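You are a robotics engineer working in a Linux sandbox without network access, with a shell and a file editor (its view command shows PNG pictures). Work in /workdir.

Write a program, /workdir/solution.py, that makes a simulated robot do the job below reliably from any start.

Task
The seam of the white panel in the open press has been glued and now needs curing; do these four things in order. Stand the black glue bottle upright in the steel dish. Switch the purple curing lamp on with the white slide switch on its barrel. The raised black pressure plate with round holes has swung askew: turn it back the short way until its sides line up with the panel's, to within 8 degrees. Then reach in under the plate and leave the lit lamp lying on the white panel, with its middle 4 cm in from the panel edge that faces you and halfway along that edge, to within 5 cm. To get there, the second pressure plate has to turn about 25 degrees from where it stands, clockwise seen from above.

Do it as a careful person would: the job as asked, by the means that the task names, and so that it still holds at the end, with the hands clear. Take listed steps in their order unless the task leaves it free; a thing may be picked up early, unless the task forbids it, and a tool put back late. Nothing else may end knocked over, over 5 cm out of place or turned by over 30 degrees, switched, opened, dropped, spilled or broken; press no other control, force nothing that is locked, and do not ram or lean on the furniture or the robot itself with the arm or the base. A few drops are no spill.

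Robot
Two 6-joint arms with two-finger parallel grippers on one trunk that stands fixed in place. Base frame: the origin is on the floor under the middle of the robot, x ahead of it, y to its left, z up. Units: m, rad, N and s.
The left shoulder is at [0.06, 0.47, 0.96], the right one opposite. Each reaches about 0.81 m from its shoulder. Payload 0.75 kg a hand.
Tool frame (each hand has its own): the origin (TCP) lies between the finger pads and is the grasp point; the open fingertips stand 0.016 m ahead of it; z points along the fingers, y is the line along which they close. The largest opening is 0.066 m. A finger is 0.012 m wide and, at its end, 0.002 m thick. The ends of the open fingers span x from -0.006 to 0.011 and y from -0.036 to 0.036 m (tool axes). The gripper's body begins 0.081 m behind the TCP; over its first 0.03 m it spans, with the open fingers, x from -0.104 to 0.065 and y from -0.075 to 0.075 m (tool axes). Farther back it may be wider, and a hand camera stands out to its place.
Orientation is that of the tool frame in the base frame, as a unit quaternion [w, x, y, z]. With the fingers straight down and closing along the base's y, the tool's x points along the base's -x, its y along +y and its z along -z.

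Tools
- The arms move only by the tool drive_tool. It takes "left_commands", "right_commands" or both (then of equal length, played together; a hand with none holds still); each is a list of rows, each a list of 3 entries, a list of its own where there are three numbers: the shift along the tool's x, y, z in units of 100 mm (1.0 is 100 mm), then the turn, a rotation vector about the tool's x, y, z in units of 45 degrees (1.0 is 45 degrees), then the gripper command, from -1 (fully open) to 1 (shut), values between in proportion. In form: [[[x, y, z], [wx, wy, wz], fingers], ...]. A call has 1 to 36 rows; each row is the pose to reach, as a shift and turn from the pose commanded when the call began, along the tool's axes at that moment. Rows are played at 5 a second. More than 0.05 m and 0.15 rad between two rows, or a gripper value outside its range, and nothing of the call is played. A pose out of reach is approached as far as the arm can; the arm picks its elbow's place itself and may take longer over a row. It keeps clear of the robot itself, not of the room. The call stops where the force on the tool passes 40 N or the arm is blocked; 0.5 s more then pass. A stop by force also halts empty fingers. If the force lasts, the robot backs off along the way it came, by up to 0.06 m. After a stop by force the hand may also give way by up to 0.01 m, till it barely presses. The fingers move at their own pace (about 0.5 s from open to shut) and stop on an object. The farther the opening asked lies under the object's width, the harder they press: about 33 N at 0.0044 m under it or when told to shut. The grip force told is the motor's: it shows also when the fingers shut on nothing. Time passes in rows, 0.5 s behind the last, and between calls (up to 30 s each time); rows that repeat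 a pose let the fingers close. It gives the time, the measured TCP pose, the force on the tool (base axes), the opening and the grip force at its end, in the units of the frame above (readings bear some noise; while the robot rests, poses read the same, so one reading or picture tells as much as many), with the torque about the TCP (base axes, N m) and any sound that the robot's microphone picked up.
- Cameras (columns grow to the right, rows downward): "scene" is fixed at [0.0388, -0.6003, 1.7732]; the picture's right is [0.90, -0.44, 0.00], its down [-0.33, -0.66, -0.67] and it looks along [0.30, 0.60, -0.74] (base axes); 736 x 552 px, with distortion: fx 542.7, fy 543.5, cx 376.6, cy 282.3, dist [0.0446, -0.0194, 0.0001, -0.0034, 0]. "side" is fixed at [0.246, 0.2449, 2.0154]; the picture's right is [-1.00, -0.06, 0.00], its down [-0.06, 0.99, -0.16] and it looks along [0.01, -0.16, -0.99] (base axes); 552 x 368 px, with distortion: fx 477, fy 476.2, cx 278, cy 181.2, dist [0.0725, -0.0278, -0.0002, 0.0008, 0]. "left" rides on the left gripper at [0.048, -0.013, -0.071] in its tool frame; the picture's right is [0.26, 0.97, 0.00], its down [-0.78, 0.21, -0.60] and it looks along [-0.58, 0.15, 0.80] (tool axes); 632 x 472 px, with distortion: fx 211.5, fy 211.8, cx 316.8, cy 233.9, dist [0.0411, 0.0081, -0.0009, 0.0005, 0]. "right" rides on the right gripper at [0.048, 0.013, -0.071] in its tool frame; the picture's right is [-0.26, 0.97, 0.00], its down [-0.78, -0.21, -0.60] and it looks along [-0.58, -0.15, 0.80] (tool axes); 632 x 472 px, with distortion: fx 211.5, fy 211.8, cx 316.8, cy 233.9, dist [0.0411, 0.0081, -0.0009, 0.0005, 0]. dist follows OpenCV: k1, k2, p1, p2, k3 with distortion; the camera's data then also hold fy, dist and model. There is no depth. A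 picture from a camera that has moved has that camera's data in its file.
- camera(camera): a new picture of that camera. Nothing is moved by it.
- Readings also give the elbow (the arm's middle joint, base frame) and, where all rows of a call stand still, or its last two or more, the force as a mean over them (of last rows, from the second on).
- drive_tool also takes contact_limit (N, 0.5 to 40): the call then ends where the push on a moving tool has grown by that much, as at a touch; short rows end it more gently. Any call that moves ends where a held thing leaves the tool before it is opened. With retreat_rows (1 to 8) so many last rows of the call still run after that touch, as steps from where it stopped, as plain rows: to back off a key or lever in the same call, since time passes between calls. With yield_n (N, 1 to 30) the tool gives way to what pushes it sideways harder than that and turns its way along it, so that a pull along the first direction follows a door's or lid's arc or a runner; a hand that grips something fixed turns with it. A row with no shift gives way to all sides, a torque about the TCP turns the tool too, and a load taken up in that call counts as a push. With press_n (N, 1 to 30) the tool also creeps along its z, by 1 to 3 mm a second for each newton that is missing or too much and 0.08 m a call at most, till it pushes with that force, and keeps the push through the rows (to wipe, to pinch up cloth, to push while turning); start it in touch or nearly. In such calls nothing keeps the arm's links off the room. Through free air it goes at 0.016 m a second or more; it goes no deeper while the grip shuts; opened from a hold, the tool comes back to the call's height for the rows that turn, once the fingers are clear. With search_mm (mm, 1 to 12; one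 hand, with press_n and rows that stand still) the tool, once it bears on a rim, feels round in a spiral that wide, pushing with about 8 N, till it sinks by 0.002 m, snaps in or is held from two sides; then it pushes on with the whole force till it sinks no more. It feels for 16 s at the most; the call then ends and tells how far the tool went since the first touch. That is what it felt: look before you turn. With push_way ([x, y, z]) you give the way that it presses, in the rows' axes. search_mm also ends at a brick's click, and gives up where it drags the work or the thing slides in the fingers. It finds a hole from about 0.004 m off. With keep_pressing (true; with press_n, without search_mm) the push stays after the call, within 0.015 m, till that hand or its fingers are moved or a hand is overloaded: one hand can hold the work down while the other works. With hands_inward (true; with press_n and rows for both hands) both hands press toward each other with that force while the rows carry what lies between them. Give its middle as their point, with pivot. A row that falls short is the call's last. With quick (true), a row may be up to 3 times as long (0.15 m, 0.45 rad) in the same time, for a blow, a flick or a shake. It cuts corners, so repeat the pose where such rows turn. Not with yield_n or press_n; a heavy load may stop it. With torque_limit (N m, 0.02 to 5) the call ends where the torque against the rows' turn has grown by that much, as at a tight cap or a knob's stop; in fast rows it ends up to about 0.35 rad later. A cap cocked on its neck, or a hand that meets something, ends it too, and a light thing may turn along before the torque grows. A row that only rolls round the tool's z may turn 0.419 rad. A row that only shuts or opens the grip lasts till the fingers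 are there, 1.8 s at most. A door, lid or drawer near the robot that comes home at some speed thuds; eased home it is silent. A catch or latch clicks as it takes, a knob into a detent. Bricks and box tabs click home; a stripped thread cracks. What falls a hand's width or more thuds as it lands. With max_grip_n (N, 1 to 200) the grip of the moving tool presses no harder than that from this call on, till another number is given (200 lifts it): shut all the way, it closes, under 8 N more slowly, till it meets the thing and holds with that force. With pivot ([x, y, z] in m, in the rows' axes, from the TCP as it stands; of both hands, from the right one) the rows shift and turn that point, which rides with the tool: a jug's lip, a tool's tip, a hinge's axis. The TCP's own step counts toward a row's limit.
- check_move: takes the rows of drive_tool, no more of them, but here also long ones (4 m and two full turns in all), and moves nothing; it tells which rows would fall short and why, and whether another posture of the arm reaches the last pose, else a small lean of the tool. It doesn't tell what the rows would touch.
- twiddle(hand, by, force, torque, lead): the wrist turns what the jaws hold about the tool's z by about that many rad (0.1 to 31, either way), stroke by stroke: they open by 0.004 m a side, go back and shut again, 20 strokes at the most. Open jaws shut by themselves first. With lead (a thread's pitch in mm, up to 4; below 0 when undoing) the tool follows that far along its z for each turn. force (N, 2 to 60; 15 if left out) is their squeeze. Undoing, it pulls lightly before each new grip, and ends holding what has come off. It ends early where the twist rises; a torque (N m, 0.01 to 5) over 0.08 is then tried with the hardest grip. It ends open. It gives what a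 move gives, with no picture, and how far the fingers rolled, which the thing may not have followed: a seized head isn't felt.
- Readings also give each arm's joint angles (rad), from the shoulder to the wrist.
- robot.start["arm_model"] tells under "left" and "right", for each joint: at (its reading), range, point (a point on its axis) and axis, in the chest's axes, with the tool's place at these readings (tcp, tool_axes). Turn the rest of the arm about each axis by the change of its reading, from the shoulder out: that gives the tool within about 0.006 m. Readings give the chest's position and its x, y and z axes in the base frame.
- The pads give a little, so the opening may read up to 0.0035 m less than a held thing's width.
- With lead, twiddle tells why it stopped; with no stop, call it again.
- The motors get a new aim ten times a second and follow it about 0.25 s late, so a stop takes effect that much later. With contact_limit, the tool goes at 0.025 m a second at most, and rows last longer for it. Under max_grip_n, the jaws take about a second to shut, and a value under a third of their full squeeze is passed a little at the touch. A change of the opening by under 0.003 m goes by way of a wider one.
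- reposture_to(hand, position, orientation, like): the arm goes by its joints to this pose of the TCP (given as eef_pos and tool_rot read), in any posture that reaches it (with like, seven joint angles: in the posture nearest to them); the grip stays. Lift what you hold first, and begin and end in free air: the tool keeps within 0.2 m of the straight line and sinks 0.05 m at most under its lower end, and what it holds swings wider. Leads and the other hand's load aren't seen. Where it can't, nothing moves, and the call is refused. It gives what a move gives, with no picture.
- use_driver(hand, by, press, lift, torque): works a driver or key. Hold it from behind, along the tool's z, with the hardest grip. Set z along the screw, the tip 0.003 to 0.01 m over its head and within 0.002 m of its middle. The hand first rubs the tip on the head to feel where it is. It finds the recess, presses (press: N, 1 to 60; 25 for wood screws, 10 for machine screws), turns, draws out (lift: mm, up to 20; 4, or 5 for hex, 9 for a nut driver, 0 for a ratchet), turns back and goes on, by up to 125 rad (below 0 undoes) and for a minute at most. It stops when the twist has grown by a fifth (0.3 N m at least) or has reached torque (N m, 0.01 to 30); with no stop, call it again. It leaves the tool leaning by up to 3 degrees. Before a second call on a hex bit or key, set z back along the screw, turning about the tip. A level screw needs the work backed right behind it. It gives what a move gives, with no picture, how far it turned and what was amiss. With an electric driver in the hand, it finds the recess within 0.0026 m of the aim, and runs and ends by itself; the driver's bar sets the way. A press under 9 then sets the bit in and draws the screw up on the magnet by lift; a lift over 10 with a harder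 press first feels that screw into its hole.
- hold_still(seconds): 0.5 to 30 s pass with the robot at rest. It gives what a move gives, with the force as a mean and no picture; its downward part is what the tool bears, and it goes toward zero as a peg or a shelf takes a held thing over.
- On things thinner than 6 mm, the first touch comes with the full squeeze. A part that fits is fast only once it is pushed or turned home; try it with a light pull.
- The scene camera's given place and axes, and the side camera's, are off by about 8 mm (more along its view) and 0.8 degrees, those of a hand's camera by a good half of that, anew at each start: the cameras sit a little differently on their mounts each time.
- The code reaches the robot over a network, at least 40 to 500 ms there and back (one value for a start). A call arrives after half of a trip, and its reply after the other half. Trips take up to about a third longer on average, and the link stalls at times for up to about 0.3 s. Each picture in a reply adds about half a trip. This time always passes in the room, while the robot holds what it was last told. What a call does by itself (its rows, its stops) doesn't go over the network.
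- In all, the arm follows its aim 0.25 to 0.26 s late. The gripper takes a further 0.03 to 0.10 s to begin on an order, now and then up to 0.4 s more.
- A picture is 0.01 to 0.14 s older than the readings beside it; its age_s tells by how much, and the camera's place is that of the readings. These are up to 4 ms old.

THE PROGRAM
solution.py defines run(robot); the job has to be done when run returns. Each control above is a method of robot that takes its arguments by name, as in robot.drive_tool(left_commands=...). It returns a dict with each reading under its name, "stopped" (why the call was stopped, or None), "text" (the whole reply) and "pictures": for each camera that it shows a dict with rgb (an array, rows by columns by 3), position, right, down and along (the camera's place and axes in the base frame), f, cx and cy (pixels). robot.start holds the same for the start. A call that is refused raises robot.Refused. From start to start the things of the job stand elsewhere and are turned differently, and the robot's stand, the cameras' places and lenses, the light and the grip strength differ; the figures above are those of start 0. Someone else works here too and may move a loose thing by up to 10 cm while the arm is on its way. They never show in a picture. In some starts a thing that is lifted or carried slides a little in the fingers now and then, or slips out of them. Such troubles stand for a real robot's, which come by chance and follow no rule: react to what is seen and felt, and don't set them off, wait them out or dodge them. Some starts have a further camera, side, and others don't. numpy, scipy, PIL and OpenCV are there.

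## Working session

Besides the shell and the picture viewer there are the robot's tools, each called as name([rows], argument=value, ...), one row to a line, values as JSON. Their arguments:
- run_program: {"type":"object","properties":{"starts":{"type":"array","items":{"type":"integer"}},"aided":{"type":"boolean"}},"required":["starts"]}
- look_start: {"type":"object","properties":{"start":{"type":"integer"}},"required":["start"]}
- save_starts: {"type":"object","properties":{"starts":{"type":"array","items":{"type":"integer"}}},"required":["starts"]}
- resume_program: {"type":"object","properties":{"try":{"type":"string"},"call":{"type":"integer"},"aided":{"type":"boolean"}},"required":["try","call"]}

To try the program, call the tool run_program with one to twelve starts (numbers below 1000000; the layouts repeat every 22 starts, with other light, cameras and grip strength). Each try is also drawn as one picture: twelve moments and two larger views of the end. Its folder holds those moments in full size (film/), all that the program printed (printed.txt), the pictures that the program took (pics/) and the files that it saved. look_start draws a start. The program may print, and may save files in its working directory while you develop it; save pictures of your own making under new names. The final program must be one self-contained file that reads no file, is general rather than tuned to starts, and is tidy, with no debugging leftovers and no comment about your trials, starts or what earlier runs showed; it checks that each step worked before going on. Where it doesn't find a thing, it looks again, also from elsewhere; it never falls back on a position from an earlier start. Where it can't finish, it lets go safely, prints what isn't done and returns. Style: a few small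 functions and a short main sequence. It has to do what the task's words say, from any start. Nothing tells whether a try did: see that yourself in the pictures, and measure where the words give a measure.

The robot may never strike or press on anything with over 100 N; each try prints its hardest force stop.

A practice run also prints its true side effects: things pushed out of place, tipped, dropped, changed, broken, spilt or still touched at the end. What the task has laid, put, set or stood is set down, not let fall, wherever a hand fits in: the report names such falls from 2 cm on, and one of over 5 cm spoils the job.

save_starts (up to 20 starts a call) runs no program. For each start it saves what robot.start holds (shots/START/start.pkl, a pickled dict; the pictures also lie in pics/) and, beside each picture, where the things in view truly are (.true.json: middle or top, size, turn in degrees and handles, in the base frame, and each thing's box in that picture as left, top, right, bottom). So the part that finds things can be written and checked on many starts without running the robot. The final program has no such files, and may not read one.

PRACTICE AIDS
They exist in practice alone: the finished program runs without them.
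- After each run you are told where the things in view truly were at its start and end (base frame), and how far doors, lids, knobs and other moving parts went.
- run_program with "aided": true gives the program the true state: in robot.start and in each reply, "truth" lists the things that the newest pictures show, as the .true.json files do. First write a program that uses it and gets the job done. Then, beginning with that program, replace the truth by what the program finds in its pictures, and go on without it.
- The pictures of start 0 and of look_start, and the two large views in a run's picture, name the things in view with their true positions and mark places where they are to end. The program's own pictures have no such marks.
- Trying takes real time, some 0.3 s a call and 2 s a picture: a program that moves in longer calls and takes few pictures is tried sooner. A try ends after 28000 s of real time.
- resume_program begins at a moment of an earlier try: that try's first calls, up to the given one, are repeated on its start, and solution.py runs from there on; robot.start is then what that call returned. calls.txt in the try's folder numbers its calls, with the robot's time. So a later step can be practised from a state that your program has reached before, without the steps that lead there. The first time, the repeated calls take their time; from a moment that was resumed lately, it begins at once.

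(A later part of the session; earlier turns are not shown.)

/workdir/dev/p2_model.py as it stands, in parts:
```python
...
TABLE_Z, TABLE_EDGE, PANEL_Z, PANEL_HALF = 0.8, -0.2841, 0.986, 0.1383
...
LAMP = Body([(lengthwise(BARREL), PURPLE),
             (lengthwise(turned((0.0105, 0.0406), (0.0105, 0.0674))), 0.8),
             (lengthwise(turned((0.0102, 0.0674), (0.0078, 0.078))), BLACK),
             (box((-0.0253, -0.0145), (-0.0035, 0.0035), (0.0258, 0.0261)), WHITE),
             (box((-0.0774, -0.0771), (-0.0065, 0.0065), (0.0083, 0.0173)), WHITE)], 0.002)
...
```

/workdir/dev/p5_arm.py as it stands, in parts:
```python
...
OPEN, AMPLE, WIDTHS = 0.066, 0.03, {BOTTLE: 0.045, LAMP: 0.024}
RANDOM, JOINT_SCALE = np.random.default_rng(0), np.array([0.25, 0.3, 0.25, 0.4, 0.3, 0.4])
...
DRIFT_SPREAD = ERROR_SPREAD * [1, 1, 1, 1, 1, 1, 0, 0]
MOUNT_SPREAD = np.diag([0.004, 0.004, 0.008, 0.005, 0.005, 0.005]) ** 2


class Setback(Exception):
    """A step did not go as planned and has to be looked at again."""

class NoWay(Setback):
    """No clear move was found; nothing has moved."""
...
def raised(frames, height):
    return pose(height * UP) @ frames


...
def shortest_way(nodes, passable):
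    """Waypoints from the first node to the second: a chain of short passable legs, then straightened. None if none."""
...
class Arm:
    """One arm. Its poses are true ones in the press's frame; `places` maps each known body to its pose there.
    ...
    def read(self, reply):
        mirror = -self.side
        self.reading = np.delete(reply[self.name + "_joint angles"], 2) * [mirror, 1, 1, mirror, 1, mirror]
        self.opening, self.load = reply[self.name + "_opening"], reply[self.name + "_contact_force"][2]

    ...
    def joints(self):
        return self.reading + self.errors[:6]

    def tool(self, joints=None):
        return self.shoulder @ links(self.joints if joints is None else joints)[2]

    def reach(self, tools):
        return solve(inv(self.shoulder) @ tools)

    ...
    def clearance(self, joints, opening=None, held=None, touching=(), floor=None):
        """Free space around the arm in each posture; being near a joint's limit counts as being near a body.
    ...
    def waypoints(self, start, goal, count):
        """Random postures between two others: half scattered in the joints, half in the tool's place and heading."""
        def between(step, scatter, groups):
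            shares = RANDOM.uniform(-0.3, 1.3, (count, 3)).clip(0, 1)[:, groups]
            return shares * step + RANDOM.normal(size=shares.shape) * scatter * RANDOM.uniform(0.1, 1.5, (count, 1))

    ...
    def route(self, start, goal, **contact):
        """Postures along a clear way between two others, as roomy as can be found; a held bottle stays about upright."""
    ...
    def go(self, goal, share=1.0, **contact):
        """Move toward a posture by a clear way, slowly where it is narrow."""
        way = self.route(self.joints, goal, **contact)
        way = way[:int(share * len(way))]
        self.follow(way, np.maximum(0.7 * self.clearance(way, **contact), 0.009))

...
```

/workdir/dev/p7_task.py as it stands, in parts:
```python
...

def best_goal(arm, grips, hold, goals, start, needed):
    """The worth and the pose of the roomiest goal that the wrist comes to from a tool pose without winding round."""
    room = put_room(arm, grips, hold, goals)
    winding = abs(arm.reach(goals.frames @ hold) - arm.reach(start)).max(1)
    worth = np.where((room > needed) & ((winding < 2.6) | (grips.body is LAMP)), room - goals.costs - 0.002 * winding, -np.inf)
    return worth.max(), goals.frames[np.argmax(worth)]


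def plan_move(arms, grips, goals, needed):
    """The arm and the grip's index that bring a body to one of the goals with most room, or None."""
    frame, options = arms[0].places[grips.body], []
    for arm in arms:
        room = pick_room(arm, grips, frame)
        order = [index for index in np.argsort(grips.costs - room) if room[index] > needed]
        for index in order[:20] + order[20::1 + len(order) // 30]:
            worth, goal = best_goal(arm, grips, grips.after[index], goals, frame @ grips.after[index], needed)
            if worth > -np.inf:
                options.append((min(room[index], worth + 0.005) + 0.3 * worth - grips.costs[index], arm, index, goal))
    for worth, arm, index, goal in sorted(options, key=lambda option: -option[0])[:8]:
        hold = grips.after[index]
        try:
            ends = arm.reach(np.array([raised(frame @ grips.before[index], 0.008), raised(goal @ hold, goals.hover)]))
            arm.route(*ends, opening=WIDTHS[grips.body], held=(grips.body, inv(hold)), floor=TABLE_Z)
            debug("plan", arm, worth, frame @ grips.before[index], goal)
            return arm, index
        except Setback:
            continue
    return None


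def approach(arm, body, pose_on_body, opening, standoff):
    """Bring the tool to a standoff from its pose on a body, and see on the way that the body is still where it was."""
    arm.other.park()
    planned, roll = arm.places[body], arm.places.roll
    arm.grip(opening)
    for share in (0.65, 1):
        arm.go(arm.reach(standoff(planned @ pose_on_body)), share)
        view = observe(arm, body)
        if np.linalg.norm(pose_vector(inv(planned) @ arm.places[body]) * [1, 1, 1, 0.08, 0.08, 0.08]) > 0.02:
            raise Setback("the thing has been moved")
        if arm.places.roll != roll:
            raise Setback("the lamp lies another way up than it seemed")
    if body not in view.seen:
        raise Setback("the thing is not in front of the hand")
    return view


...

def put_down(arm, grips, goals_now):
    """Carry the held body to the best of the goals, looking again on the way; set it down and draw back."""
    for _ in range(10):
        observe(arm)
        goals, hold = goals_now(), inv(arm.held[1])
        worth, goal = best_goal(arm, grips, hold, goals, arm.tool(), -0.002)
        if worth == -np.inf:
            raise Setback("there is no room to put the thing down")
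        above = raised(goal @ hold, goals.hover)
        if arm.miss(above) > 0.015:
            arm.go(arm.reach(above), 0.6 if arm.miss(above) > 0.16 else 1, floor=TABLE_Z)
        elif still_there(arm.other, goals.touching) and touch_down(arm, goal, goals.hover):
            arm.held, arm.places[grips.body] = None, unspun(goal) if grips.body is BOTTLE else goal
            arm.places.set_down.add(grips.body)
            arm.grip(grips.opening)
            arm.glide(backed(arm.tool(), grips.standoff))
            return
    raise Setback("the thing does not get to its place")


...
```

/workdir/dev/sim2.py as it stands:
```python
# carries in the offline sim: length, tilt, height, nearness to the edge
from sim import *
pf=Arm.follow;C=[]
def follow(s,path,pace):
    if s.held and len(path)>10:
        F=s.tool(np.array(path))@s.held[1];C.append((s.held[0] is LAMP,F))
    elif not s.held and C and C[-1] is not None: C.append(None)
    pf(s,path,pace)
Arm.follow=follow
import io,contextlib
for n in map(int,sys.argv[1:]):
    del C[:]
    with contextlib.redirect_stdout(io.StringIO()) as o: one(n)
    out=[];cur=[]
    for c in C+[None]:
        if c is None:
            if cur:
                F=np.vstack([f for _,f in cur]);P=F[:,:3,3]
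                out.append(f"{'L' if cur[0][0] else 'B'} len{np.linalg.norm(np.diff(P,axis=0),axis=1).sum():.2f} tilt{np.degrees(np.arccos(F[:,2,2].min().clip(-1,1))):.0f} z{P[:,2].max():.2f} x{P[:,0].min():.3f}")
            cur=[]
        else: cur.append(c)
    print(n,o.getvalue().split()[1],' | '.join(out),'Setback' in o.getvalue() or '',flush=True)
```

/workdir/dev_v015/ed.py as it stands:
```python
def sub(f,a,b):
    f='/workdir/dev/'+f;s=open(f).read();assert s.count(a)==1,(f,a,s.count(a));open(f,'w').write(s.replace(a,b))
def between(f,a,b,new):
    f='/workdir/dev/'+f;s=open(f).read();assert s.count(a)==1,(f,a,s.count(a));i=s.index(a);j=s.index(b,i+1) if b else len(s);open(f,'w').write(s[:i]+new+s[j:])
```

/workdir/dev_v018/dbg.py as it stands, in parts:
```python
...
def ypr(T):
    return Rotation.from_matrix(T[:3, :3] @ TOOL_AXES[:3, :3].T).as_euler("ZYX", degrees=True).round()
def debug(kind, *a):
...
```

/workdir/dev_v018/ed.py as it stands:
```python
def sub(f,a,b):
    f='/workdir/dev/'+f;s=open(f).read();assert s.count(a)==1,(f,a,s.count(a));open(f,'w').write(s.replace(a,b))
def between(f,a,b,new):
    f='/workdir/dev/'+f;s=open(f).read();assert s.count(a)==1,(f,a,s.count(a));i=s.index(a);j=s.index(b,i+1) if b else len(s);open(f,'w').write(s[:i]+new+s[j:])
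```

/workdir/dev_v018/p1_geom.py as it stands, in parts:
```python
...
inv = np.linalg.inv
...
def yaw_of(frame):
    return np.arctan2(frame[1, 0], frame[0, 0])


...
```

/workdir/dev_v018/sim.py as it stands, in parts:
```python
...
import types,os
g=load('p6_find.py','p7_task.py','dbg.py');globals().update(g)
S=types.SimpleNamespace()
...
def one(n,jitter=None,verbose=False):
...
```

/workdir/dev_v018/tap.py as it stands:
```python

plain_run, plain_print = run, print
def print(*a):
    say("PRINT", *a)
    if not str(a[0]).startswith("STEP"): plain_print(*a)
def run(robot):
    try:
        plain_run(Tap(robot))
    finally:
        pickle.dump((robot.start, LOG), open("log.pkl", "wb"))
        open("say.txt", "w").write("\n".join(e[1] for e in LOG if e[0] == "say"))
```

```bash
cd /workdir && rm -rf dev_v019 && mkdir dev_v019 && cp dev/p*.py dev/dbg.py dev/tap.py dev_v019/ && cd dev && export OMP_NUM_THREADS=1 OPENBLAS_NUM_THREADS=1 && cat > t27.py <<'E'
from sim import *
import io,contextlib
bg=g['best_goal'];pd=g['put_down']
def put_down(arm,grips,goals_now):
    j=arm.joints.copy();T=arm.tool();F=T@arm.held[1]
    pd(arm,grips,goals_now)
    if grips.body is LAMP: O.append(f"  {arm.name[0]} lamp {F[:2,3].round(2)} {np.degrees(yaw_of(F)):.0f} tool{ypr(T)} -> {arm.places[LAMP][:3,3].round(2)} {np.degrees(yaw_of(arm.places[LAMP])):.0f} j {j.round(1)} d {(arm.joints-j).round(1)}")
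g['put_down']=put_down
for n in map(int,sys.argv[1:]):
    O=[];one(n);print=plain_print;print('\n'.join(O))
E
(python t27.py 0 1 2 4 6 > s1.txt & python t27.py 9 12 14 15 17 > s2.txt; wait); cat s1.txt s2.txt
```

```text
0 10s rows 786 | | l37   | r20  | l30  | r21   r16   | | | | |
9 14s rows 761 | | l37   | l-1000 (02) r18 (02) r30  | r30  | (02) r11   | | | | | Traceback (most recent call last):
  File "/workdir/dev/t27.py", line 10, in <module>
    O=[];one(n);print=plain_print;print('\n'.join(O))
                      ^^^^^^^^^^^
NameError: name 'plain_print' is not defined
Traceback (most recent call last):
  File "/workdir/dev/t27.py", line 10, in <module>
    O=[];one(n);print=plain_print;print('\n'.join(O))
                      ^^^^^^^^^^^
NameError: name 'plain_print' is not defined
```

```bash
cd /workdir/dev && export OMP_NUM_THREADS=1 OPENBLAS_NUM_THREADS=1 && sed -i "s/;print=plain_print;print/;print/" t27.py && (python t27.py 0 1 2 4 6 > s1.txt & python t27.py 9 12 14 15 17 > s2.txt; wait); cat s1.txt s2.txt
```

```text
0 9s rows 786 | | l37   | r20  | l30  | r21   r16   | | | | |
  r lamp [-0.18 -0.13] 178 tool[  -2.   75. -180.] -> [-0.23 -0.2   0.8 ] -80 j [ 1.1  0.3  2.  -0.3  0.7 -1.8] d [-0.4 -0.3  0.3  0.7 -0.   3.6]
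  r lamp [-0.23 -0.2 ] -80 tool[-80.  44.  -0.] -> [-0.1   0.    0.99] 0 j [ 1.2  0.8  1.4 -0.4  1.7  2.7] d [ 0.1 -0.3 -0.2 -0.4 -0.4 -1.2]
1 12s rows 835 | | (02) l16   | l-17 (014) r10   r27  | l30  | r9  | | | | |
  r lamp [-0.16 -0.08] -48 tool[-48.  53. 180.] -> [-0.21 -0.1   0.8 ] 80 j [ 1.3  0.9  1.1 -0.5  1.5 -0.9] d [-0.6 -0.8  1.4  1.8 -1.1  2.2]
  r lamp [-0.21 -0.1 ] 80 tool[80. 44. -0.] -> [-0.1   0.    0.99] 0 j [ 0.7  0.2  2.5  2.   0.5 -2.6] d [ 0.7  0.2 -1.2 -2.8  0.8  4.1]
2 14s rows 726 | | (014) l19  (02)  | r16 | r30  | r13   r11  | | | | | 
  r lamp [-0.2   0.01] -67 tool[ -45.   60. -155.] -> [-0.23 -0.15  0.8 ] 100 j [ 1.3  0.9  1.  -0.5  1.5 -0.5] d [-0.9 -0.9  1.4  1.2 -0.8  1.8]
  r lamp [-0.23 -0.15] 100 tool[100.  40.  -0.] -> [-0.1   0.    0.99] 0 j [ 0.2  0.3  2.5  1.3  0.9 -2.6] d [ 1.1 -0.  -0.9 -2.2  0.3  4.2]
4 12s rows 917 | | (02) l35    | l-31 r8   r30 | l30  | (014) r16  | | | | |
  r lamp [-0.15 -0.08] -126 tool[ 38.  51. 160.] -> [-0.23 -0.15  0.8 ] -80 j [ 1.   0.3  2.1 -1.5  0.2 -1.7] d [-0.5 -0.2  0.2  2.5  0.5  2.8]
  r lamp [-0.23 -0.15] -80 tool[-80.  44.   0.] -> [-0.1   0.    0.99] 0 j [ 1.2  0.9  1.1 -0.4  1.8  2.7] d [ 0.1 -0.5  0.2 -0.4 -0.5 -1.2]
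6 15s rows 860 | | (014) l17  (02)   | l-1000 (02) r15  r27  | r30 | r8   | | | | | 
  r lamp [-0.17 -0.01] 36 tool[  36.   62. -180.] -> [-0.21 -0.1   0.8 ] 80 j [ 1.1  0.2  2.3 -0.8  0.3 -2. ] d [-0.6 -0.3  0.3  1.6  0.3  3.5]
  r lamp [-0.21 -0.1 ] 80 tool[80. 44. -0.] -> [-0.1   0.    0.99] 0 j [ 0.3  0.2  2.6  1.7  0.7 -2.6] d [ 1.  -0.1 -0.9 -2.5  0.5  4.2]
9 14s rows 761 | | l37   | l-1000 (02) r18 (02) r30  | r30  | (02) r11   | | | | | 
  r lamp [-0.18  0.03] -6 tool[  -6.   75. -180.] -> [-0.23 -0.25  0.8 ] 100 j [ 1.1  0.2  2.1 -0.4  0.7 -1.6] d [-1.5 -0.3  0.3  0.6  0.3  2.4]
  r lamp [-0.23 -0.25] 100 tool[ 100.   40. -180.] -> [-0.1   0.    0.99] 0 j [-0.7  0.4  2.2  0.6  1.3  0.4] d [ 1.9 -0.6 -0.1 -1.5 -0.2 -1.9]
12 11s rows 811 | | l37   | r13  | l30  | r17   (014) r16   | | | | |
  r lamp [-0.18 -0.1 ] 150 tool[ -30.   62. -180.] -> [-0.23 -0.15  0.8 ] -80 j [ 1.2  0.5  1.7 -0.5  1.1 -1.1] d [-0.6 -0.5  0.6  1.3 -0.4  2.6]
  r lamp [-0.23 -0.15] -80 tool[-80.  44.  -0.] -> [-0.1   0.    0.99] 0 j [ 1.2  0.9  1.1 -0.4  1.8  2.7] d [ 0.1 -0.5  0.2 -0.4 -0.5 -1.2]
14 10s rows 740 | | l37    | r30  | l30  | r28   r16   | | | | |
  r lamp [-0.21 -0.05] 134 tool[ -46.   62. -180.] -> [-0.23 -0.25  0.8 ] -80 j [ 1.2  0.8  1.1 -0.4  1.4 -1. ] d [-0.9 -0.7  1.2  1.1 -0.6  2.2]
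  r lamp [-0.23 -0.25] -80 tool[-80.  44.  -0.] -> [-0.1   0.    0.99] 0 j [ 1.1  0.7  1.5 -0.5  1.6  2.6] d [ 0.2 -0.2 -0.4 -0.3 -0.3 -1.2]
15 12s rows 813 | | l37   | r21 | l30  | (02) r17   (02) r16  (02) | | | | | 
  r lamp [-0.19 -0.09] 140 tool[ -40.   62. -180.] -> [-0.23 -0.15  0.8 ] -80 j [ 1.2  0.6  1.5 -0.5  1.2 -1. ] d [-0.6 -0.6  0.8  1.2 -0.6  2.4]
  r lamp [-0.23 -0.15] -80 tool[-80.  44.  -0.] -> [-0.1   0.    0.99] 0 j [ 1.2  0.9  1.1 -0.4  1.8  2.7] d [ 0.1 -0.5  0.2 -0.4 -0.5 -1.2]
17 12s rows 802 | | l37   | l11  | l30  | (02) r11 (02)   r16  | | | | |
  r lamp [-0.19 -0.02] 125 tool[ -55.   62. -180.] -> [-0.23 -0.15  0.8 ] -80 j [ 1.2  1.   0.8 -0.4  1.6 -0.9] d [-0.6 -0.9  1.5  1.1 -1.   2.4]
  r lamp [-0.23 -0.15] -80 tool[-80.  44.  -0.] -> [-0.1   0.    0.99] 0 j [ 1.2  0.9  1.1 -0.4  1.8  2.7] d [ 0.1 -0.5  0.2 -0.4 -0.5 -1.2]
```

```bash
cd /workdir/dev && export OMP_NUM_THREADS=1 OPENBLAS_NUM_THREADS=1 && python - <<'E'
from ed import *
between('p5_arm.py','    def route(self, start, goal, **contact):','    def go(self','''    def route(self, start, goal, **contact):
        """Postures along a clear way between two others, as roomy as can be found.

        A held thing stays about level and low; the lamp may swing more freely where there is no such way.
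        """
        ends, held = np.array([start, goal]), contact.get("held") or self.held
        if np.isnan(ends).any():
            raise NoWay(f"out of the {self.name} arm's reach")
        end_tools, end_room = self.tool(ends), self.clearance(ends, **contact)[:, None]
        axis = held[1][:3, 2] if held else np.zeros(3)

        def clear(joints, margin, sway):
            tools = self.tool(joints)
            away = np.nan_to_num(np.linalg.norm(tools[:, :3, 3] - end_tools[:, None, :3, 3], axis=2))
            needed = np.minimum(margin, (np.maximum(end_room, -0.03) - 0.003 + 5 * margin * away).min(0))
            level = tools[:, 2, :3] @ axis > min(end_tools[:, 2, :3] @ axis) - sway
            low = tools[:, 2, 3] < end_tools[:, 2, 3].max() + 0.08 + sway / 2
            return (self.clearance(joints, **contact) > needed) & (level & low if held else True)

        def line(a, b, margin):
            return np.linspace(a, b, int(abs((b - a) / JOINT_SCALE).max() / max(margin, 0.008) / 8) + 3)

        efforts = [(0.029, 0), (0.029, 400), (0.02, 400), (0.014, 600), (0.008, 1000), (0.003, 1000)]
        tries = [(*effort, 0.06) for effort in efforts]
        if held and held[0] is LAMP:
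            tries = tries[:3] + [(*effort, 0.25) for effort in efforts[:3]] + [(*effort, 2) for effort in efforts]
        for margin, count, sway in tries:
            nodes = np.vstack([self.trail, self.waypoints(start, goal, count)]) if count else ends[:0]
            nodes = np.vstack([ends, nodes[clear(nodes, margin, sway)][:500] if count else nodes])
            way = shortest_way(nodes, lambda a, b: clear(line(a, b, margin)[1:-1], margin, sway).all())
            if way:
                debug("route", self, margin, way)
                self.trail = np.vstack(way + [self.trail])[:60]
                return np.vstack([line(a, b, 0.01) for a, b in zip(way, way[1:])])
        raise NoWay(f"no free way for the {self.name} arm")

''')
E
(python sim2.py 0 1 2 3 4 5 6 7 8 9 10 > s1.txt & python sim2.py 11 12 13 14 15 16 17 18 19 20 21 > s2.txt; wait); cat s1.txt s2.txt
```

```text
0 16s B len0.22 tilt5 z0.88 x-0.202 | L len0.54 tilt40 z0.98 x-0.250 | L len0.44 tilt8 z1.03 x-0.230 
1 23s B len0.37 tilt7 z0.88 x-0.189 | L len0.57 tilt83 z1.03 x-0.227 | L len0.66 tilt11 z1.07 x-0.250 
2 38s B len0.35 tilt11 z0.91 x-0.144 | L len0.87 tilt100 z1.17 x-0.250 | L len0.74 tilt11 z1.07 x-0.247 
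3 14s B len0.30 tilt11 z0.89 x-0.227 | L len0.27 tilt8 z0.82 x-0.230 | L len0.71 tilt13 z1.04 x-0.246 
4 31s B len0.26 tilt4 z0.87 x-0.240 | L len0.53 tilt67 z0.95 x-0.248 | L len0.45 tilt5 z1.03 x-0.237 
5 10s B len0.33 tilt7 z0.88 x-0.233 | L len0.12 tilt2 z0.82 x-0.239 | L len0.42 tilt8 z1.03 x-0.230 
6 27s B len0.24 tilt7 z0.89 x-0.107 | L len0.55 tilt65 z0.97 x-0.249 | L len0.48 tilt8 z1.04 x-0.246 
7 10s B len0.27 tilt9 z0.90 x-0.114 | L len0.13 tilt4 z0.82 x-0.257 | L len0.43 tilt4 z1.02 x-0.230 
8 12s B len0.17 tilt7 z0.89 x-0.262 | L len0.12 tilt4 z0.82 x-0.240 | L len0.61 tilt22 z1.09 x-0.232 
9 25s B len0.12 tilt10 z0.89 x-0.254 | L len0.63 tilt26 z0.97 x-0.230 | L len0.90 tilt34 z1.03 x-0.237 
10 16s B len0.22 tilt2 z0.87 x-0.188 | L len0.23 tilt4 z0.82 x-0.263 | L len0.58 tilt16 z1.03 x-0.230 
11 13s B len0.28 tilt5 z0.88 x-0.139 | L len0.06 tilt1 z0.82 x-0.210 | L len0.52 tilt5 z1.03 x-0.237 
12 20s B len0.28 tilt2 z0.89 x-0.238 | L len0.41 tilt30 z0.91 x-0.252 | L len0.41 tilt5 z1.02 x-0.230 
13 21s B len0.30 tilt4 z0.89 x-0.182 | L len0.47 tilt29 z0.84 x-0.253 | L len0.44 tilt4 z1.03 x-0.230 
14 17s B len0.23 tilt5 z0.88 x-0.230 | L len0.63 tilt20 z0.91 x-0.250 | L len0.46 tilt7 z1.03 x-0.230 
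15 19s B len0.29 tilt8 z0.92 x-0.257 | L len0.49 tilt39 z0.90 x-0.246 | L len0.44 tilt5 z1.02 x-0.238 
16 10s B len0.31 tilt13 z0.88 x-0.219 | L len0.24 tilt1 z0.82 x-0.210 | L len0.56 tilt17 z1.04 x-0.214 
17 20s B len0.22 tilt9 z0.90 x-0.257 | L len0.57 tilt37 z0.92 x-0.260 | L len0.42 tilt4 z1.03 x-0.230 
18 9s B len0.34 tilt5 z0.89 x-0.204 | L len0.46 tilt25 z1.03 x-0.230 
19 16s B len0.33 tilt5 z0.87 x-0.258 | L len0.59 tilt14 z1.02 x-0.228 
20 15s B len0.19 tilt4 z0.87 x-0.095 | L len0.31 tilt7 z0.82 x-0.251 | L len0.44 tilt9 z1.02 x-0.230 
21 9s B len0.30 tilt8 z0.87 x-0.245 | L len0.13 tilt7 z0.82 x-0.230 | L len0.46 tilt7 z1.03 x-0.236 
```

```bash
cd /workdir/dev && export OMP_NUM_THREADS=1 OPENBLAS_NUM_THREADS=1 && python - <<'E'
from ed import *
between('p5_arm.py','    def route(self, start, goal, **contact):','    def go(self','''    def route(self, start, goal, **contact):
        """Postures along a clear way between two others, as roomy as can be found, a held thing kept level and low."""
        ends, held = np.array([start, goal]), contact.get("held") or self.held
        if np.isnan(ends).any():
            raise NoWay(f"out of the {self.name} arm's reach")
        end_tools, end_room = self.tool(ends), self.clearance(ends, **contact)[:, None]

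        def clear(joints, margin, sway):
            tools = self.tool(joints)
            away = np.nan_to_num(np.linalg.norm(tools[:, :3, 3] - end_tools[:, None, :3, 3], axis=2))
            needed = np.minimum(margin, (np.maximum(end_room, -0.03) - 0.003 + 5 * margin * away).min(0))
            result = self.clearance(joints, **contact) > needed
            if held:
                result &= tools[:, 2, 3] < end_tools[:, 2, 3].max() + 0.1 + 0.1 * sway
                least = (end_tools @ held[1])[:, 2, 2].min() - (sway if held[0] is LAMP else 0.06)
                result &= (tools @ held[1])[:, 2, 2] > least
            return result

        def line(a, b, margin):
            return np.linspace(a, b, int(abs((b - a) / JOINT_SCALE).max() / max(margin, 0.008) / 8) + 3)

        for margin, count, sway in ROUTE_TRIES:
            nodes = np.vstack([self.trail, self.waypoints(start, goal, count)]) if count else ends[:0]
            nodes = np.vstack([ends, nodes[clear(nodes, margin, sway)][:500] if count else nodes])
            way = shortest_way(nodes, lambda a, b: clear(line(a, b, margin)[1:-1], margin, sway).all())
            if way:
                debug("route", self, margin, way)
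                self.trail = np.vstack(way + [self.trail])[:60]
                return np.vstack([line(a, b, 0.01) for a, b in zip(way, way[1:])])
        raise NoWay(f"no free way for the {self.name} arm")

''')
sub('p5_arm.py','''0.005, 0.005, 0.005]) ** 2
''','''0.005, 0.005, 0.005]) ** 2
# In the order tried: the margin kept, the number of random waypoints, and how freely a held thing may sway.
ROUTE_TRIES = [(0.029, 0, 0.1), (0.029, 400, 0.1), (0.02, 600, 0.25), (0.02, 400, 1),
               (0.014, 600, 1), (0.008, 1000, 2), (0.003, 1000, 2)]
''')
E
(python sim2.py 0 1 2 3 4 5 6 7 8 9 10 > s1.txt & python sim2.py 11 12 13 14 15 16 17 18 19 20 21 > s2.txt; wait); cat s1.txt s2.txt;(python sim.py 0 1 2 3 4 5 6 7 8 9 10 > s1.txt & python sim.py 11 12 13 14 15 16 17 18 19 20 21 > s2.txt; wait); cat s1.txt s2.txt
```

```text
0 10s B len0.22 tilt5 z0.88 x-0.202 | L len0.32 tilt32 z0.91 x-0.241 | L len0.43 tilt6 z1.04 x-0.233 
1 15s B len0.36 tilt6 z0.88 x-0.192 | L len0.66 tilt62 z0.95 x-0.261 | L len0.53 tilt15 z1.03 x-0.247 
2 20s B len0.28 tilt10 z0.87 x-0.144 | L len0.59 tilt46 z0.89 x-0.232 | L len0.48 tilt19 z1.03 x-0.240 
3 10s B len0.31 tilt6 z0.88 x-0.223 | L len0.26 tilt5 z0.83 x-0.231 | L len0.72 tilt24 z1.04 x-0.238 
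4 20s B len0.21 tilt6 z0.87 x-0.222 | L len0.76 tilt43 z0.93 x-0.240 | L len0.38 tilt6 z1.01 x-0.230 
5 9s B len0.32 tilt7 z0.88 x-0.233 | L len0.11 tilt2 z0.82 x-0.230 | L len0.45 tilt3 z1.03 x-0.243 
6 20s B len0.26 tilt6 z0.89 x-0.115 | L len0.43 tilt59 z0.96 x-0.261 | L len0.46 tilt9 z1.04 x-0.245 
7 10s B len0.26 tilt4 z0.87 x-0.114 | L len0.14 tilt8 z0.82 x-0.255 | L len0.53 tilt6 z1.04 x-0.240 
8 10s B len0.16 tilt10 z0.89 x-0.262 | L len0.11 tilt2 z0.82 x-0.230 | L len0.50 tilt15 z1.04 x-0.235 
9 19s B len0.22 tilt6 z0.89 x-0.254 | L len0.56 tilt30 z0.92 x-0.234 | L len0.65 tilt55 z1.03 x-0.239 
10 11s B len0.34 tilt4 z0.89 x-0.244 | L len0.23 tilt4 z0.82 x-0.263 | L len0.69 tilt24 z1.03 x-0.230 
11 10s B len0.32 tilt19 z0.89 x-0.175 | L len0.06 tilt1 z0.82 x-0.210 | L len0.56 tilt9 z1.04 x-0.249 
12 14s B len0.32 tilt6 z0.90 x-0.238 | L len0.42 tilt53 z0.98 x-0.245 | L len0.40 tilt4 z1.02 x-0.238 
13 16s B len0.29 tilt3 z0.88 x-0.182 | L len0.50 tilt33 z0.95 x-0.251 | L len0.46 tilt6 z1.04 x-0.236 
14 11s B len0.12 tilt9 z0.89 x-0.230 | L len0.60 tilt27 z0.89 x-0.242 | L len0.45 tilt4 z1.02 x-0.238 
15 14s B len0.24 tilt6 z0.88 x-0.257 | L len0.46 tilt53 z0.98 x-0.252 | L len0.46 tilt18 z1.04 x-0.230 
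16 8s B len0.28 tilt16 z0.88 x-0.219 | L len0.25 tilt4 z0.82 x-0.210 | L len0.54 tilt21 z1.02 x-0.234 
17 16s B len0.22 tilt9 z0.88 x-0.257 | L len0.52 tilt48 z0.92 x-0.254 | L len0.44 tilt3 z1.04 x-0.230 
18 9s B len0.38 tilt7 z0.90 x-0.225 | L len0.46 tilt12 z1.06 x-0.204 
19 12s B len0.34 tilt5 z0.89 x-0.258 | L len0.41 tilt6 z1.01 x-0.264 
20 17s B len0.21 tilt5 z0.87 x-0.096 | L len0.25 tilt6 z0.82 x-0.251 | L len0.43 tilt4 z1.02 x-0.236 
21 11s B len0.32 tilt3 z0.88 x-0.250 | L len0.14 tilt2 z0.82 x-0.234 | L len0.46 tilt3 z1.03 x-0.230 
0 13s rows 794 | | l37   | r20  | l30  | (02) r21  (02)  r16  | | | | |
1 18s rows 857 | | l16   | l-17 (014) r10 (014)  r27  | l30  | r9  | | | | |
2 24s rows 714 | | (02) l19 (02)  | r16 | r30  | (003) r13 (014)  r11  | | | | | 
3 12s rows 810 | | l24  (02)  | l22 | l30  |  l5  r11  | | | | |
4 24s rows 936 | | (008) l35  (008)  | l-31 (02) r8  (02) r30 | l30  | (02) r16 (02) | | | | |
5 9s rows 721 | | l37    | l-9 r10   r30 | l30 | r16  | | | | |
6 21s rows 852 | | (02) l17  (02)   | l-1000 (014) r15 (014) r27  | r30 | (02) r8   | | | | | 
7 10s rows 783 | | l17    | r30 | r30  | r27  r16  | | | | | 
8 10s rows 717 | | l37   | r15 | l30  | r18  (02) r11  | | | | |
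9 18s rows 754 | | l37   | l-1000 (02) r18 (02)  r30  | r30  | (02) r11  (02) | | | | | 
10 11s rows 706 | | l32    | r30 | l30  | r24  r11   | | | | | 
11 12s rows 836 | | (02) l23    | l-1000 r13  r27  | r30  | (02) r9   | | | | | 
12 17s rows 796 | | l37   | r13 | l30  | (02) r17 (02)  (02) r16   | | | | |
13 19s rows 679 | | (02) l23  (02)  | r21 | r30 | (02) r26 (02)  r16   | | | | |
14 12s rows 746 | | l37   | r30 | l30  | r28   r16   | | | | |
15 17s rows 795 | | l37   | r21 | l30  | (02) r17  (02)   r16   | | | | | 
16 9s rows 852 | | l17   | l-1000 r-3  r30 | l30  | r9  | | | | |
17 17s rows 811 | | l37   | l11  | l30  | (02) r11 (02) (02)  (02) r16  | | | | |
18 9s rows 677 | | l5    | r20 | l30  | (014) r12 (02) | | | | |
19 13s rows 606 | | l35    | r30 | r30 | (008) r17 (008) | | | | |
20 16s rows 739 | | (008) l14  (008)  | r30 | r30 | r14  (02) r16  | | | | | 
21 10s rows 771 | | l37    | r25 | l30  | r26   r16  | | | | |
```

```bash
cd /workdir/dev && export OMP_NUM_THREADS=1 OPENBLAS_NUM_THREADS=1 && python - <<'E'
from ed import *
sub('p5_arm.py','''(0.02, 400, 1),
               (0.014, 600, 1), (0.008, 1000, 2), (0.003, 1000, 2)]''','''(0.02, 400, 1),
               (0.02, 400, np.inf), (0.014, 600, np.inf), (0.008, 1000, np.inf), (0.003, 1000, np.inf)]''')
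E
(python sim2.py 0 1 2 3 4 5 6 7 8 9 10 > s1.txt & python sim2.py 11 12 13 14 15 16 17 18 19 20 21 > s2.txt; wait); cat s1.txt s2.txt | cut -c1-140;(python sim.py 0 1 2 3 4 5 6 7 8 9 10 > s1.txt & python sim.py 11 12 13 14 15 16 17 18 19 20 21 > s2.txt; wait); cat s1.txt s2.txt
```

```text
0 13s B len0.22 tilt5 z0.88 x-0.202 | L len0.32 tilt32 z0.91 x-0.241 | L len0.43 tilt6 z1.04 x-0.233 
1 18s B len0.36 tilt6 z0.88 x-0.192 | L len0.49 tilt66 z0.96 x-0.247 | L len0.52 tilt6 z1.03 x-0.230 
2 24s B len0.29 tilt9 z0.88 x-0.144 | L len0.79 tilt87 z1.12 x-0.246 | L len0.58 tilt9 z1.03 x-0.230 
3 12s B len0.28 tilt13 z0.89 x-0.249 | L len0.31 tilt5 z0.88 x-0.244 | L len0.75 tilt23 z1.08 x-0.243 
4 16s B len0.25 tilt4 z0.88 x-0.222 | L len0.32 tilt58 z0.91 x-0.242 | L len0.38 tilt2 z1.02 x-0.230 
5 9s B len0.32 tilt4 z0.88 x-0.233 | L len0.11 tilt2 z0.82 x-0.230 | L len0.45 tilt3 z1.03 x-0.239 
6 19s B len0.30 tilt15 z0.92 x-0.107 | L len0.46 tilt53 z0.95 x-0.248 | L len0.46 tilt15 z1.04 x-0.245 
7 9s B len0.24 tilt7 z0.90 x-0.114 | L len0.13 tilt3 z0.82 x-0.255 | L len0.44 tilt2 z1.02 x-0.230 
8 11s B len0.25 tilt7 z0.89 x-0.262 | L len0.11 tilt1 z0.82 x-0.230 | L len0.56 tilt7 z1.03 x-0.230 
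9 21s B len0.23 tilt9 z0.90 x-0.254 | L len0.55 tilt38 z0.93 x-0.240 | L len0.76 tilt66 z1.05 x-0.230 
10 37s B len0.27 tilt4 z0.88 x-0.224 | L len0.24 tilt3 z0.82 x-0.263 | L len0.71 tilt10 z1.03 x-0.230 True
11 12s B len0.32 tilt19 z0.89 x-0.175 | L len0.06 tilt1 z0.82 x-0.210 | L len0.56 tilt9 z1.04 x-0.249 
12 16s B len0.32 tilt6 z0.90 x-0.238 | L len0.42 tilt53 z0.98 x-0.245 | L len0.40 tilt4 z1.02 x-0.238 
13 18s B len0.29 tilt3 z0.88 x-0.182 | L len0.50 tilt33 z0.95 x-0.251 | L len0.46 tilt6 z1.04 x-0.236 
14 12s B len0.12 tilt9 z0.89 x-0.230 | L len0.60 tilt27 z0.89 x-0.242 | L len0.45 tilt4 z1.02 x-0.238 
15 16s B len0.24 tilt6 z0.88 x-0.257 | L len0.46 tilt53 z0.98 x-0.252 | L len0.46 tilt18 z1.04 x-0.230 
16 9s B len0.28 tilt16 z0.88 x-0.219 | L len0.25 tilt4 z0.82 x-0.210 | L len0.54 tilt21 z1.02 x-0.234 
17 16s B len0.22 tilt9 z0.88 x-0.257 | L len0.52 tilt48 z0.92 x-0.254 | L len0.44 tilt3 z1.04 x-0.230 
18 14s B len0.38 tilt7 z0.90 x-0.225 | L len0.46 tilt10 z1.03 x-0.215 
19 8s B len0.34 tilt15 z0.88 x-0.258 | L len0.51 tilt3 z1.03 x-0.228 
20 19s B len0.19 tilt7 z0.87 x-0.079 | L len0.26 tilt12 z0.85 x-0.244 | L len0.41 tilt6 z1.02 x-0.237 
21 9s B len0.30 tilt3 z0.87 x-0.248 | L len0.14 tilt2 z0.82 x-0.230 | L len0.48 tilt5 z1.04 x-0.230 
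0 13s rows 794 | | l37   | r20  | l30  | (02) r21  (02)  r16  | | | | |
1 19s rows 855 | | l16   | l-17 (014) r10 (02) r27 | l30  | (02) r9  | | | | |
2 26s rows 729 | | (02) l19  (02)  | r16 | r30  | (014) r13 (014)  (02) r11  (02) | | | | | 
3 16s rows 798 | | (02) l24    | l22 | l30  |  l5  r11  | | | | |
4 21s rows 921 | | l35   | l-31 (02) r8  (02) r30  | l30  | (02) r16 (02) | | | | |
5 13s rows 713 | | l37   | l-9 r10   r30 | l30 | r16  | | | | |
6 28s rows 852 | | (02) l17  (02)   | l-1000 (014) r15 (02) r27  | r30 | r8   | | | | | 
7 15s rows 792 | | l17    | r30 | r30  | r27   r16   | | | | | 
8 19s rows 714 | | l37   | r15 | l30  | r18  (02) r11  | | | | |
9 30s rows 749 | | l37   | l-1000 (02) r18 (02)  r30  | r30  | (02) r11  (02)  | | | | | 
10 47s rows 764 | | (003) l28  Setback: no free way for the left arm.  (02) l31    | r30 | l30  | r24  r11  | | | | | 
11 12s rows 836 | | (02) l23    | l-1000 r13  r27  | r30  | (02) r9   | | | | | 
12 16s rows 796 | | l37   | r13 | l30  | (02) r17 (02)  (02) r16   | | | | |
13 18s rows 679 | | (02) l23  (02)  | r21 | r30 | (02) r26 (02)  r16   | | | | |
14 13s rows 746 | | l37   | r30 | l30  | r28   r16   | | | | |
15 21s rows 795 | | l37   | r21 | l30  | (02) r17  (02)   r16   | | | | | 
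16 11s rows 852 | | l17   | l-1000 r-3  r30 | l30  | r9  | | | | |
17 25s rows 811 | | l37   | l11  | l30  | (02) r11 (02) (02)  (02) r16  | | | | |
18 23s rows 701 | | l5    | r20 | l30  | l9 (02)  | | | | |
19 12s rows 612 | | l35    | r30 | r30 | (02) r17  | | | | |
20 26s rows 728 | | (003) l14  (008)  | r30 | r30 | r14  r16   | | | | | 
21 12s rows 756 | | l37   | r25 | l30  | r26   r16  | | | | |
```

```bash
cd /workdir/dev && export OMP_NUM_THREADS=1 OPENBLAS_NUM_THREADS=1 && python - <<'E'
from ed import *
sub('p5_arm.py','def route(self, start, goal, **contact):','def route(self, start, goal, tries=ROUTE_TRIES, **contact):')
sub('p5_arm.py','in ROUTE_TRIES:','in tries:')
between('p7_task.py','    for worth, arm, index, goal in sorted(options','def approach(','''    options = sorted(options, key=lambda option: -option[0])[:8]
    for tries, (worth, arm, index, goal) in itertools.product((ROUTE_TRIES[:4], ROUTE_TRIES[4:6], ROUTE_TRIES[6:]), options):
        hold = grips.after[index]
        with suppress(NoWay):
            ends = arm.reach(np.array([raised(frame @ grips.before[index], 0.008), raised(goal @ hold, goals.hover)]))
            arm.route(*ends, tries, opening=WIDTHS[grips.body], held=(grips.body, inv(hold)), floor=TABLE_Z)
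            debug("plan", arm, worth, frame @ grips.before[index], goal)
            return arm, index
    return None


''')
E
cat > sim3.py <<'E'
from sim import *
pf=Arm.follow;C=[]
def follow(s,path,pace):
    if s.held and len(path)>10:
        F=s.tool(np.array(path))@s.held[1];C.append((s.held[0] is LAMP,F))
    elif not s.held and C and C[-1] is not None: C.append(None)
    pf(s,path,pace)
Arm.follow=follow
import io,contextlib
for n in map(int,sys.argv[1:]):
    del C[:]
    with contextlib.redirect_stdout(io.StringIO()) as o: one(n)
    out=[];cur=[]
    for c in C+[None]:
        if c is None:
            if cur:
                F=np.vstack([f for _,f in cur]);P=F[:,:3,3]
                if cur[0][0]: out.append(f"t{np.degrees(np.arccos(F[:,2,2].min().clip(-1,1))):.0f} z{P[:,2].max():.2f}")
            cur=[]
        else: cur.append(c)
    print(' '.join(o.getvalue().split()).rstrip('| '),'   ',', '.join(out),flush=True)
E
(python sim3.py 0 1 2 3 4 5 6 7 8 9 10 > s1.txt & python sim3.py 11 12 13 14 15 16 17 18 19 20 21 > s2.txt; wait); cat s1.txt s2.txt
```

```text
0 14s rows 794 | | l37 | r20 | l30 | (02) r21 (02) r16     t32 z0.91, t6 z1.04
1 16s rows 780 | | l16 | l-17 r9 r30 | l30 | r16     t2 z0.82, t3 z1.03
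2 49s rows 824 | | (02) l17 (02) | r16 | r30 | (02) r10 (02) (02) (02) r11 (02)     t41 z0.92, t31 z1.07
3 13s rows 803 | | (02) l24 | l22 | l30 | (02) l5 r11     t4 z0.83, t13 z1.06
4 19s rows 913 | | l35 (02) | l-31 (02) r8 (02) r30 | l30 | r16     t62 z0.92, t8 z1.03
5 10s rows 711 | | l37 | l-9 r10 r30 | l30 | r16     t2 z0.82, t8 z1.02
6 22s rows 770 | | (02) l17 (02) | l-1000 (02) r12 (02) r27 | r30 | (02) r8 (02)     t24 z0.84, t12 z1.04
7 10s rows 787 | | l17 | r30 | r30 | r27 r16     t3 z0.82, t6 z1.03
8 11s rows 696 | | l37 | r15 | l30 | r18 (02) r11     t4 z0.82, t18 z1.04
9 17s rows 759 | | l37 | l-1000 (02) r18 (02) r30 | r30 | (02) r8 (02)     t36 z0.93, t17 z1.04
10 11s rows 705 | | l32 | r30 | l30 | r24 r11     t5 z0.82, t24 z1.05
11 13s rows 836 | | (02) l23 | l-1000 r13 r27 | r30 | (02) r9     t1 z0.82, t9 z1.04
12 18s rows 796 | | l37 | r13 | l30 | (02) r17 (02) (02) r16     t53 z0.98, t4 z1.02
13 19s rows 679 | | (02) l23 (02) | r21 | r30 | (02) r26 (02) r16     t33 z0.95, t6 z1.04
14 12s rows 746 | | l37 | r30 | l30 | r28 r16     t27 z0.89, t4 z1.02
15 17s rows 795 | | l37 | r21 | l30 | (02) r17 (02) r16     t53 z0.98, t18 z1.04
16 10s rows 852 | | l17 | l-1000 r-3 r30 | l30 | r9     t4 z0.82, t21 z1.02
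17 18s rows 811 | | l37 | l11 | l30 | (02) r11 (02) (02) (02) r16     t48 z0.92, t3 z1.04
18 11s rows 694 | | l5 | r20 | l30 | (02) l9 (02)     t15 z1.04
19 9s rows 620 | | l35 | r30 | r30 | (02) r17 (02)     t10 z1.04
20 17s rows 744 | | (02) l12 (02) | r30 | r30 | r14 r16     t6 z0.82, t11 z1.04
21 11s rows 767 | | l37 | r25 | l30 | r26 r16     t3 z0.82, t8 z1.03
```

```bash
cd /workdir/dev && awk 'length>120 && !/^ *debug\(/ {print FILENAME":"FNR": "$0}' p?_*.py; python - <<'E'
import ast,glob
for f in sorted(glob.glob('p?_*.py')):
    t=ast.parse(open(f).read())
    L=[]
    for n in t.body:
        for m in ([n]+(n.body if isinstance(n,ast.ClassDef) else [])):
            if isinstance(m,(ast.FunctionDef,ast.ClassDef)) and not ast.get_docstring(m): L.append(f'{m.name}({m.end_lineno-m.lineno})')
    print(f,' '.join(L))
E
```

```text
p1_geom.py:103:         self.skin = np.vstack([thinned(np.vstack([corners for corners, _ in parts]), 0.004), thinned(self.points, 0.016)])
p1_geom.py:121:             near = np.flatnonzero((x > low[0]) & (x < high[0]) & (y > low[1]) & (y < high[1]) & (z > low[2]) & (z < high[2]))
p2_model.py:34:      (np.r_[box((-0.105, -0.06), (-0.315, -0.255), (0.8, 0.9)), box((-0.06, -0.02), (-0.345, -0.29), (0.94, 0.98))], UNKNOWN),
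p2_model.py:35:      (np.r_[box((-0.06, -0.02), (-0.345, -0.29), (0.94, 0.98)), box((0.08, 0.12), (-0.4, -0.32), (1.0, 1.12))], UNKNOWN),
p2_model.py:42:      (np.array([(x, y, z) for x, z in ((-0.1, 1.325), (-0.035, 1.36), (0.1, 1.11), (0.0, 1.11)) for y in (0.405, 0.73)]), UNKNOWN)]
p2_model.py:59: BARREL = np.r_[square(0.0128, (-0.0737, 0.0378), 0.005), square(0.0118, [-0.0761], 0.0043), square(0.0096, (-0.0771, 0.0406), 0.0027)]
p2_model.py:68:                          + [(0.014, 0.0159, -0.014), (0.014, 0.003, -0.014), (-0.0124, 0.003, -0.014), (-0.008, 0.012, -0.014)]), BLACK),
p2_model.py:69:                (np.r_[box((-0.0124, 0.014), (0.001, 0.016), (-0.015, -0.014)), box((-0.022, 0.026), (0.002, 0.036), (-0.05, -0.045)),
p2_model.py:78: UPPER_ARM = Body([(np.r_[box((-0.03, 0.03), (-0.03, 0.03), (0.0, 0.01)), box((-0.02, 0.09), (-0.045, 0.045), (0.28, 0.33))], UNKNOWN)], 0.03)
p3_vision.py:6:     """An undistorted picture with its camera's pose. `layers` stacks its brightness on an image that is dark where it is purple."""
p3_vision.py:9:         lens = np.array([[picture["f"], 0, picture["cx"]], [0, picture.get("fy", picture["f"]), picture["cy"]], [0, 0, 1]])
p3_vision.py:53:         depth[nearer], shade[nearer], label[nearer] = reach[nearer], body.shades[part[nearer]], 100 * index + part[nearer]
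p3_vision.py:58:     """Visible silhouette points of the first `used` bodies: body index, point, picture normal, expected contrast, layer."""
p3_vision.py:71:         found.append((np.full(len(keep), index), body.points[keep], normals, pixels[keep], points[keep, 2], 100 * index + body.part[keep]))
p3_vision.py:77:     keep = (seen == label) & (behind > depth - 0.02) & (tinted | ~np.isnan(outer) & (shiny | (abs(outer - inner) > 0.3)))
p3_vision.py:78:     return owner[keep], points[keep], normals[keep], np.where(shiny, 0, np.sign(np.nan_to_num(outer) - inner))[keep], tinted[keep]
p4_kin.py:32:     return upper, fore, fore @ pose((FORE, 0, 0)) @ spin(0, twist) @ spin(1, wrist) @ spin(0, roll) @ pose((HAND, 0, 0)) @ TOOL_AXES
p4_kin.py:50:     return [(FINGER, pose((0, opening / 2, 0))), (OTHER_FINGER, pose((0, -opening / 2, 0))), (PALM, np.eye(4)), (LENS, np.eye(4))]
p5_arm.py:60:                 way = way[next((k for k in range(len(way) - 1, 0, -1) if passable(nodes[result[-1]], nodes[way[k]])), 0):]
p5_arm.py:68:     `errors` holds what the joint readings are off by, then the shift of the robot's base from where it was thought to be.
p5_arm.py:159:             hard = np.hstack([apply(tool, PALM.skin), apply(tool, LENS.skin), apply(fore, FOREARM.skin), apply(upper, UPPER_ARM.skin)])
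p5_arm.py:160:             result[some] = np.min([result[some], gap(hard, scene), gap(soft, [item for item in scene if item[0] not in touching])], 0)
p5_arm.py:267:         steps, tools = between(step, [0.05, 0.06, 0.03, 0.08, 0.08, 0.4], [0, 0, 1, 2, 2, 2]), np.tile(first, (count, 1, 1))
p6_find.py:60:     return [np.median(values[label == part]) if (label == part).sum() > 8 else np.nan for part in range(len(body.parts))]
p6_find.py:97:         votes += fftconvolve(free * slope ** 2 / (abs(slope) ** 2 + 1e-4), weight * np.exp(-2j * np.angle(ring)), "same").real
p6_find.py:121:         leaning = [tipped(x, DISH_FLOOR, slope) for x, slope in ((-0.06, 0), (-0.035, 0.22), (-0.005, 0.38), (0.022, 0.56), (0.04, 0.78))]
p6_find.py:133:             match = Match(view, lambda x: [(BOTTLE, start @ flat_pose(x[0], x[1], 0, x[2]) @ inner)] + others, 1, np.zeros(3))
p6_find.py:135:             tried.append((score / (min(len(match.pixels), 200) + 30), frame @ flat_pose(step[0], step[1], 0, step[2]) @ inner))
p6_find.py:142:     return pose(foot) if axis[2] > 0.97 else flat_pose(*foot, np.arctan2(axis[1], axis[0])) @ spin(1, np.arccos(axis[2]))
p6_find.py:175:     """How far the switch is slid, from 0 to 1, by where white shows on the purple barrel; NaN if the view does not tell."""
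p6_find.py:176:     ends = [seen_from(view.pose, [(SWITCH, lamp @ flat_pose(SWITCH_OFF + slide, 0)), (LAMP, lamp)] + scene) for slide in (0, SWITCH_TRAVEL)]
p6_find.py:218:     for frames in (table_lattice(0.012, 30), flat_poses(across_panel, across_panel, PANEL_Z, headings(30))) if widely else []:
p7_task.py:30:     return np.linalg.norm(point) < 0.35 and view.shows(view.pixels(point), 20)[0] and first_hits(seen_from(view.pose, scene), point)[0][0] > 0.9
p7_task.py:39:     steady, slid = (locate(view, body, arm.tool(), (0.005, 0.001, 0.005, 0.02, turn, 0.02), scene, inner) for turn in (0.04, 0.2))
p7_task.py:59:     """Look with a hand camera and bring the places and the hold up to date. The view's `seen` lists the bodies found."""
p7_task.py:79:     yaw, pitch, roll, scale = choices(np.radians(range(-100, 101, 20)), np.radians(range(5, 96, 15)), [0, np.pi], [0.85, 1, 1.25])
p7_task.py:97:     """Look with one hand from one place after another until each wanted body has been seen afresh; gives those not seen."""
p7_task.py:136:     """Ways to take a body: tool poses in its frame before and after the fingers have aligned it, and their drawbacks."""
p7_task.py:155:     height, yaw, pitch, roll, short = choices([0.06, 0.074], np.radians(range(0, 360, 10)), np.radians([8, 14, 20, 26, 32, 40, 48]), [0, np.pi], [0, 0.006])
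p7_task.py:162:     along, pitch, end, roll, lean, skew = choices(spots, np.radians(pitches), ends, [0, np.pi], [-0.22, 0, 0.22], [-0.25, 0, 0.25])
p7_task.py:166:     return Grips(LAMP, before, after, 0.04 * abs(lean) + 0.02 * abs(skew) + 0.04 * abs(along) + 0.01 * (along > 0.04), opening, 0.045)
p7_task.py:180:     contact = dict(opening=grips.opening, held=(grips.body, inv(hold)), touching=goals.touching, floor=lowest(grips.body, goals.frames[0]))
p7_task.py:181:     return np.minimum(arm.room(tools, raised(tools, goals.hover), **contact), arm.room(backed(tools, grips.standoff), **contact))
p7_task.py:188:     worth = np.where((room > needed) & ((winding < 2.6) | (grips.body is LAMP)), room - goals.costs - 0.002 * winding, -np.inf)
p7_task.py:203:     for tries, (worth, arm, index, goal) in itertools.product((ROUTE_TRIES[:4], ROUTE_TRIES[4:6], ROUTE_TRIES[6:]), options):
p7_task.py:336:     if not len(frames) or not move(arms, SIDE_GRIPS if places.roll else ANY_GRIPS, lambda: Goals(frames, costs, 0.015), 0.002):
p7_task.py:369:     rooms = np.array([np.minimum(arm.room(lamp @ tools, lamp @ flat_pose(0.015, 0) @ tools, opening=0, touching=[LAMP], floor=TABLE_Z),
p7_task.py:423:     which, index = np.unravel_index(np.argmax(rooms - 0.03 * stretch - 0.01 * abs(yaw) - 0.01 * abs(pitch - 0.2)), rooms.shape)
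p7_task.py:446:         survey(push_plate(arms, -further * np.sign(askew)) if abs(askew) > np.radians(3) else nearest_arm(arms, LAMP), PLATE)
p7_task.py:496:     """Set down what the hand still holds, at the nearest free spot of the table or else right below, and draw the hand back."""
p7_task.py:517:         fits = [fit_press(View(robot.camera(camera=name)["pictures"][name]), hiders, 0.008 if name in FIXED else 0.04) for name in names]
p7_task.py:544:     """Work at a step until it has gone through and is seen to hold, getting clear after each setback; says whether it does."""
p1_geom.py small_pose(1) pose_vector(1) flat_pose(1) yaw_of(1) apply(1) unit(1) square(1) thinned(1) __init__(16)
p2_model.py 
p3_vision.py __init__(13) rays(1) shows(1) __init__(11)
p4_kin.py hand_parts(1)
p5_arm.py seen_from(2) raised(1) backed(1) __init__(6) read(3) base(1) shoulder(1) joints(1) tool(1) reach(1) bodies(3) grip(3) has_hold_of(1) park(3)
p6_find.py flat_poses(4) headings(1) table_lattice(2) levelled(1) as_before(1)
p7_task.py __init__(4) middle(1) around_it(1) in_sight(2) nearest_arm(4) __init__(2) __init__(1) lowest(1) bottle_grips(4) lamp_grips(5) put_room(3) pick_up(13) stand_bottle(9) bottle_stands(2) light_lamp(20) plate_is_square(1) lay_lamp(14) lamp_lies(2)
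```

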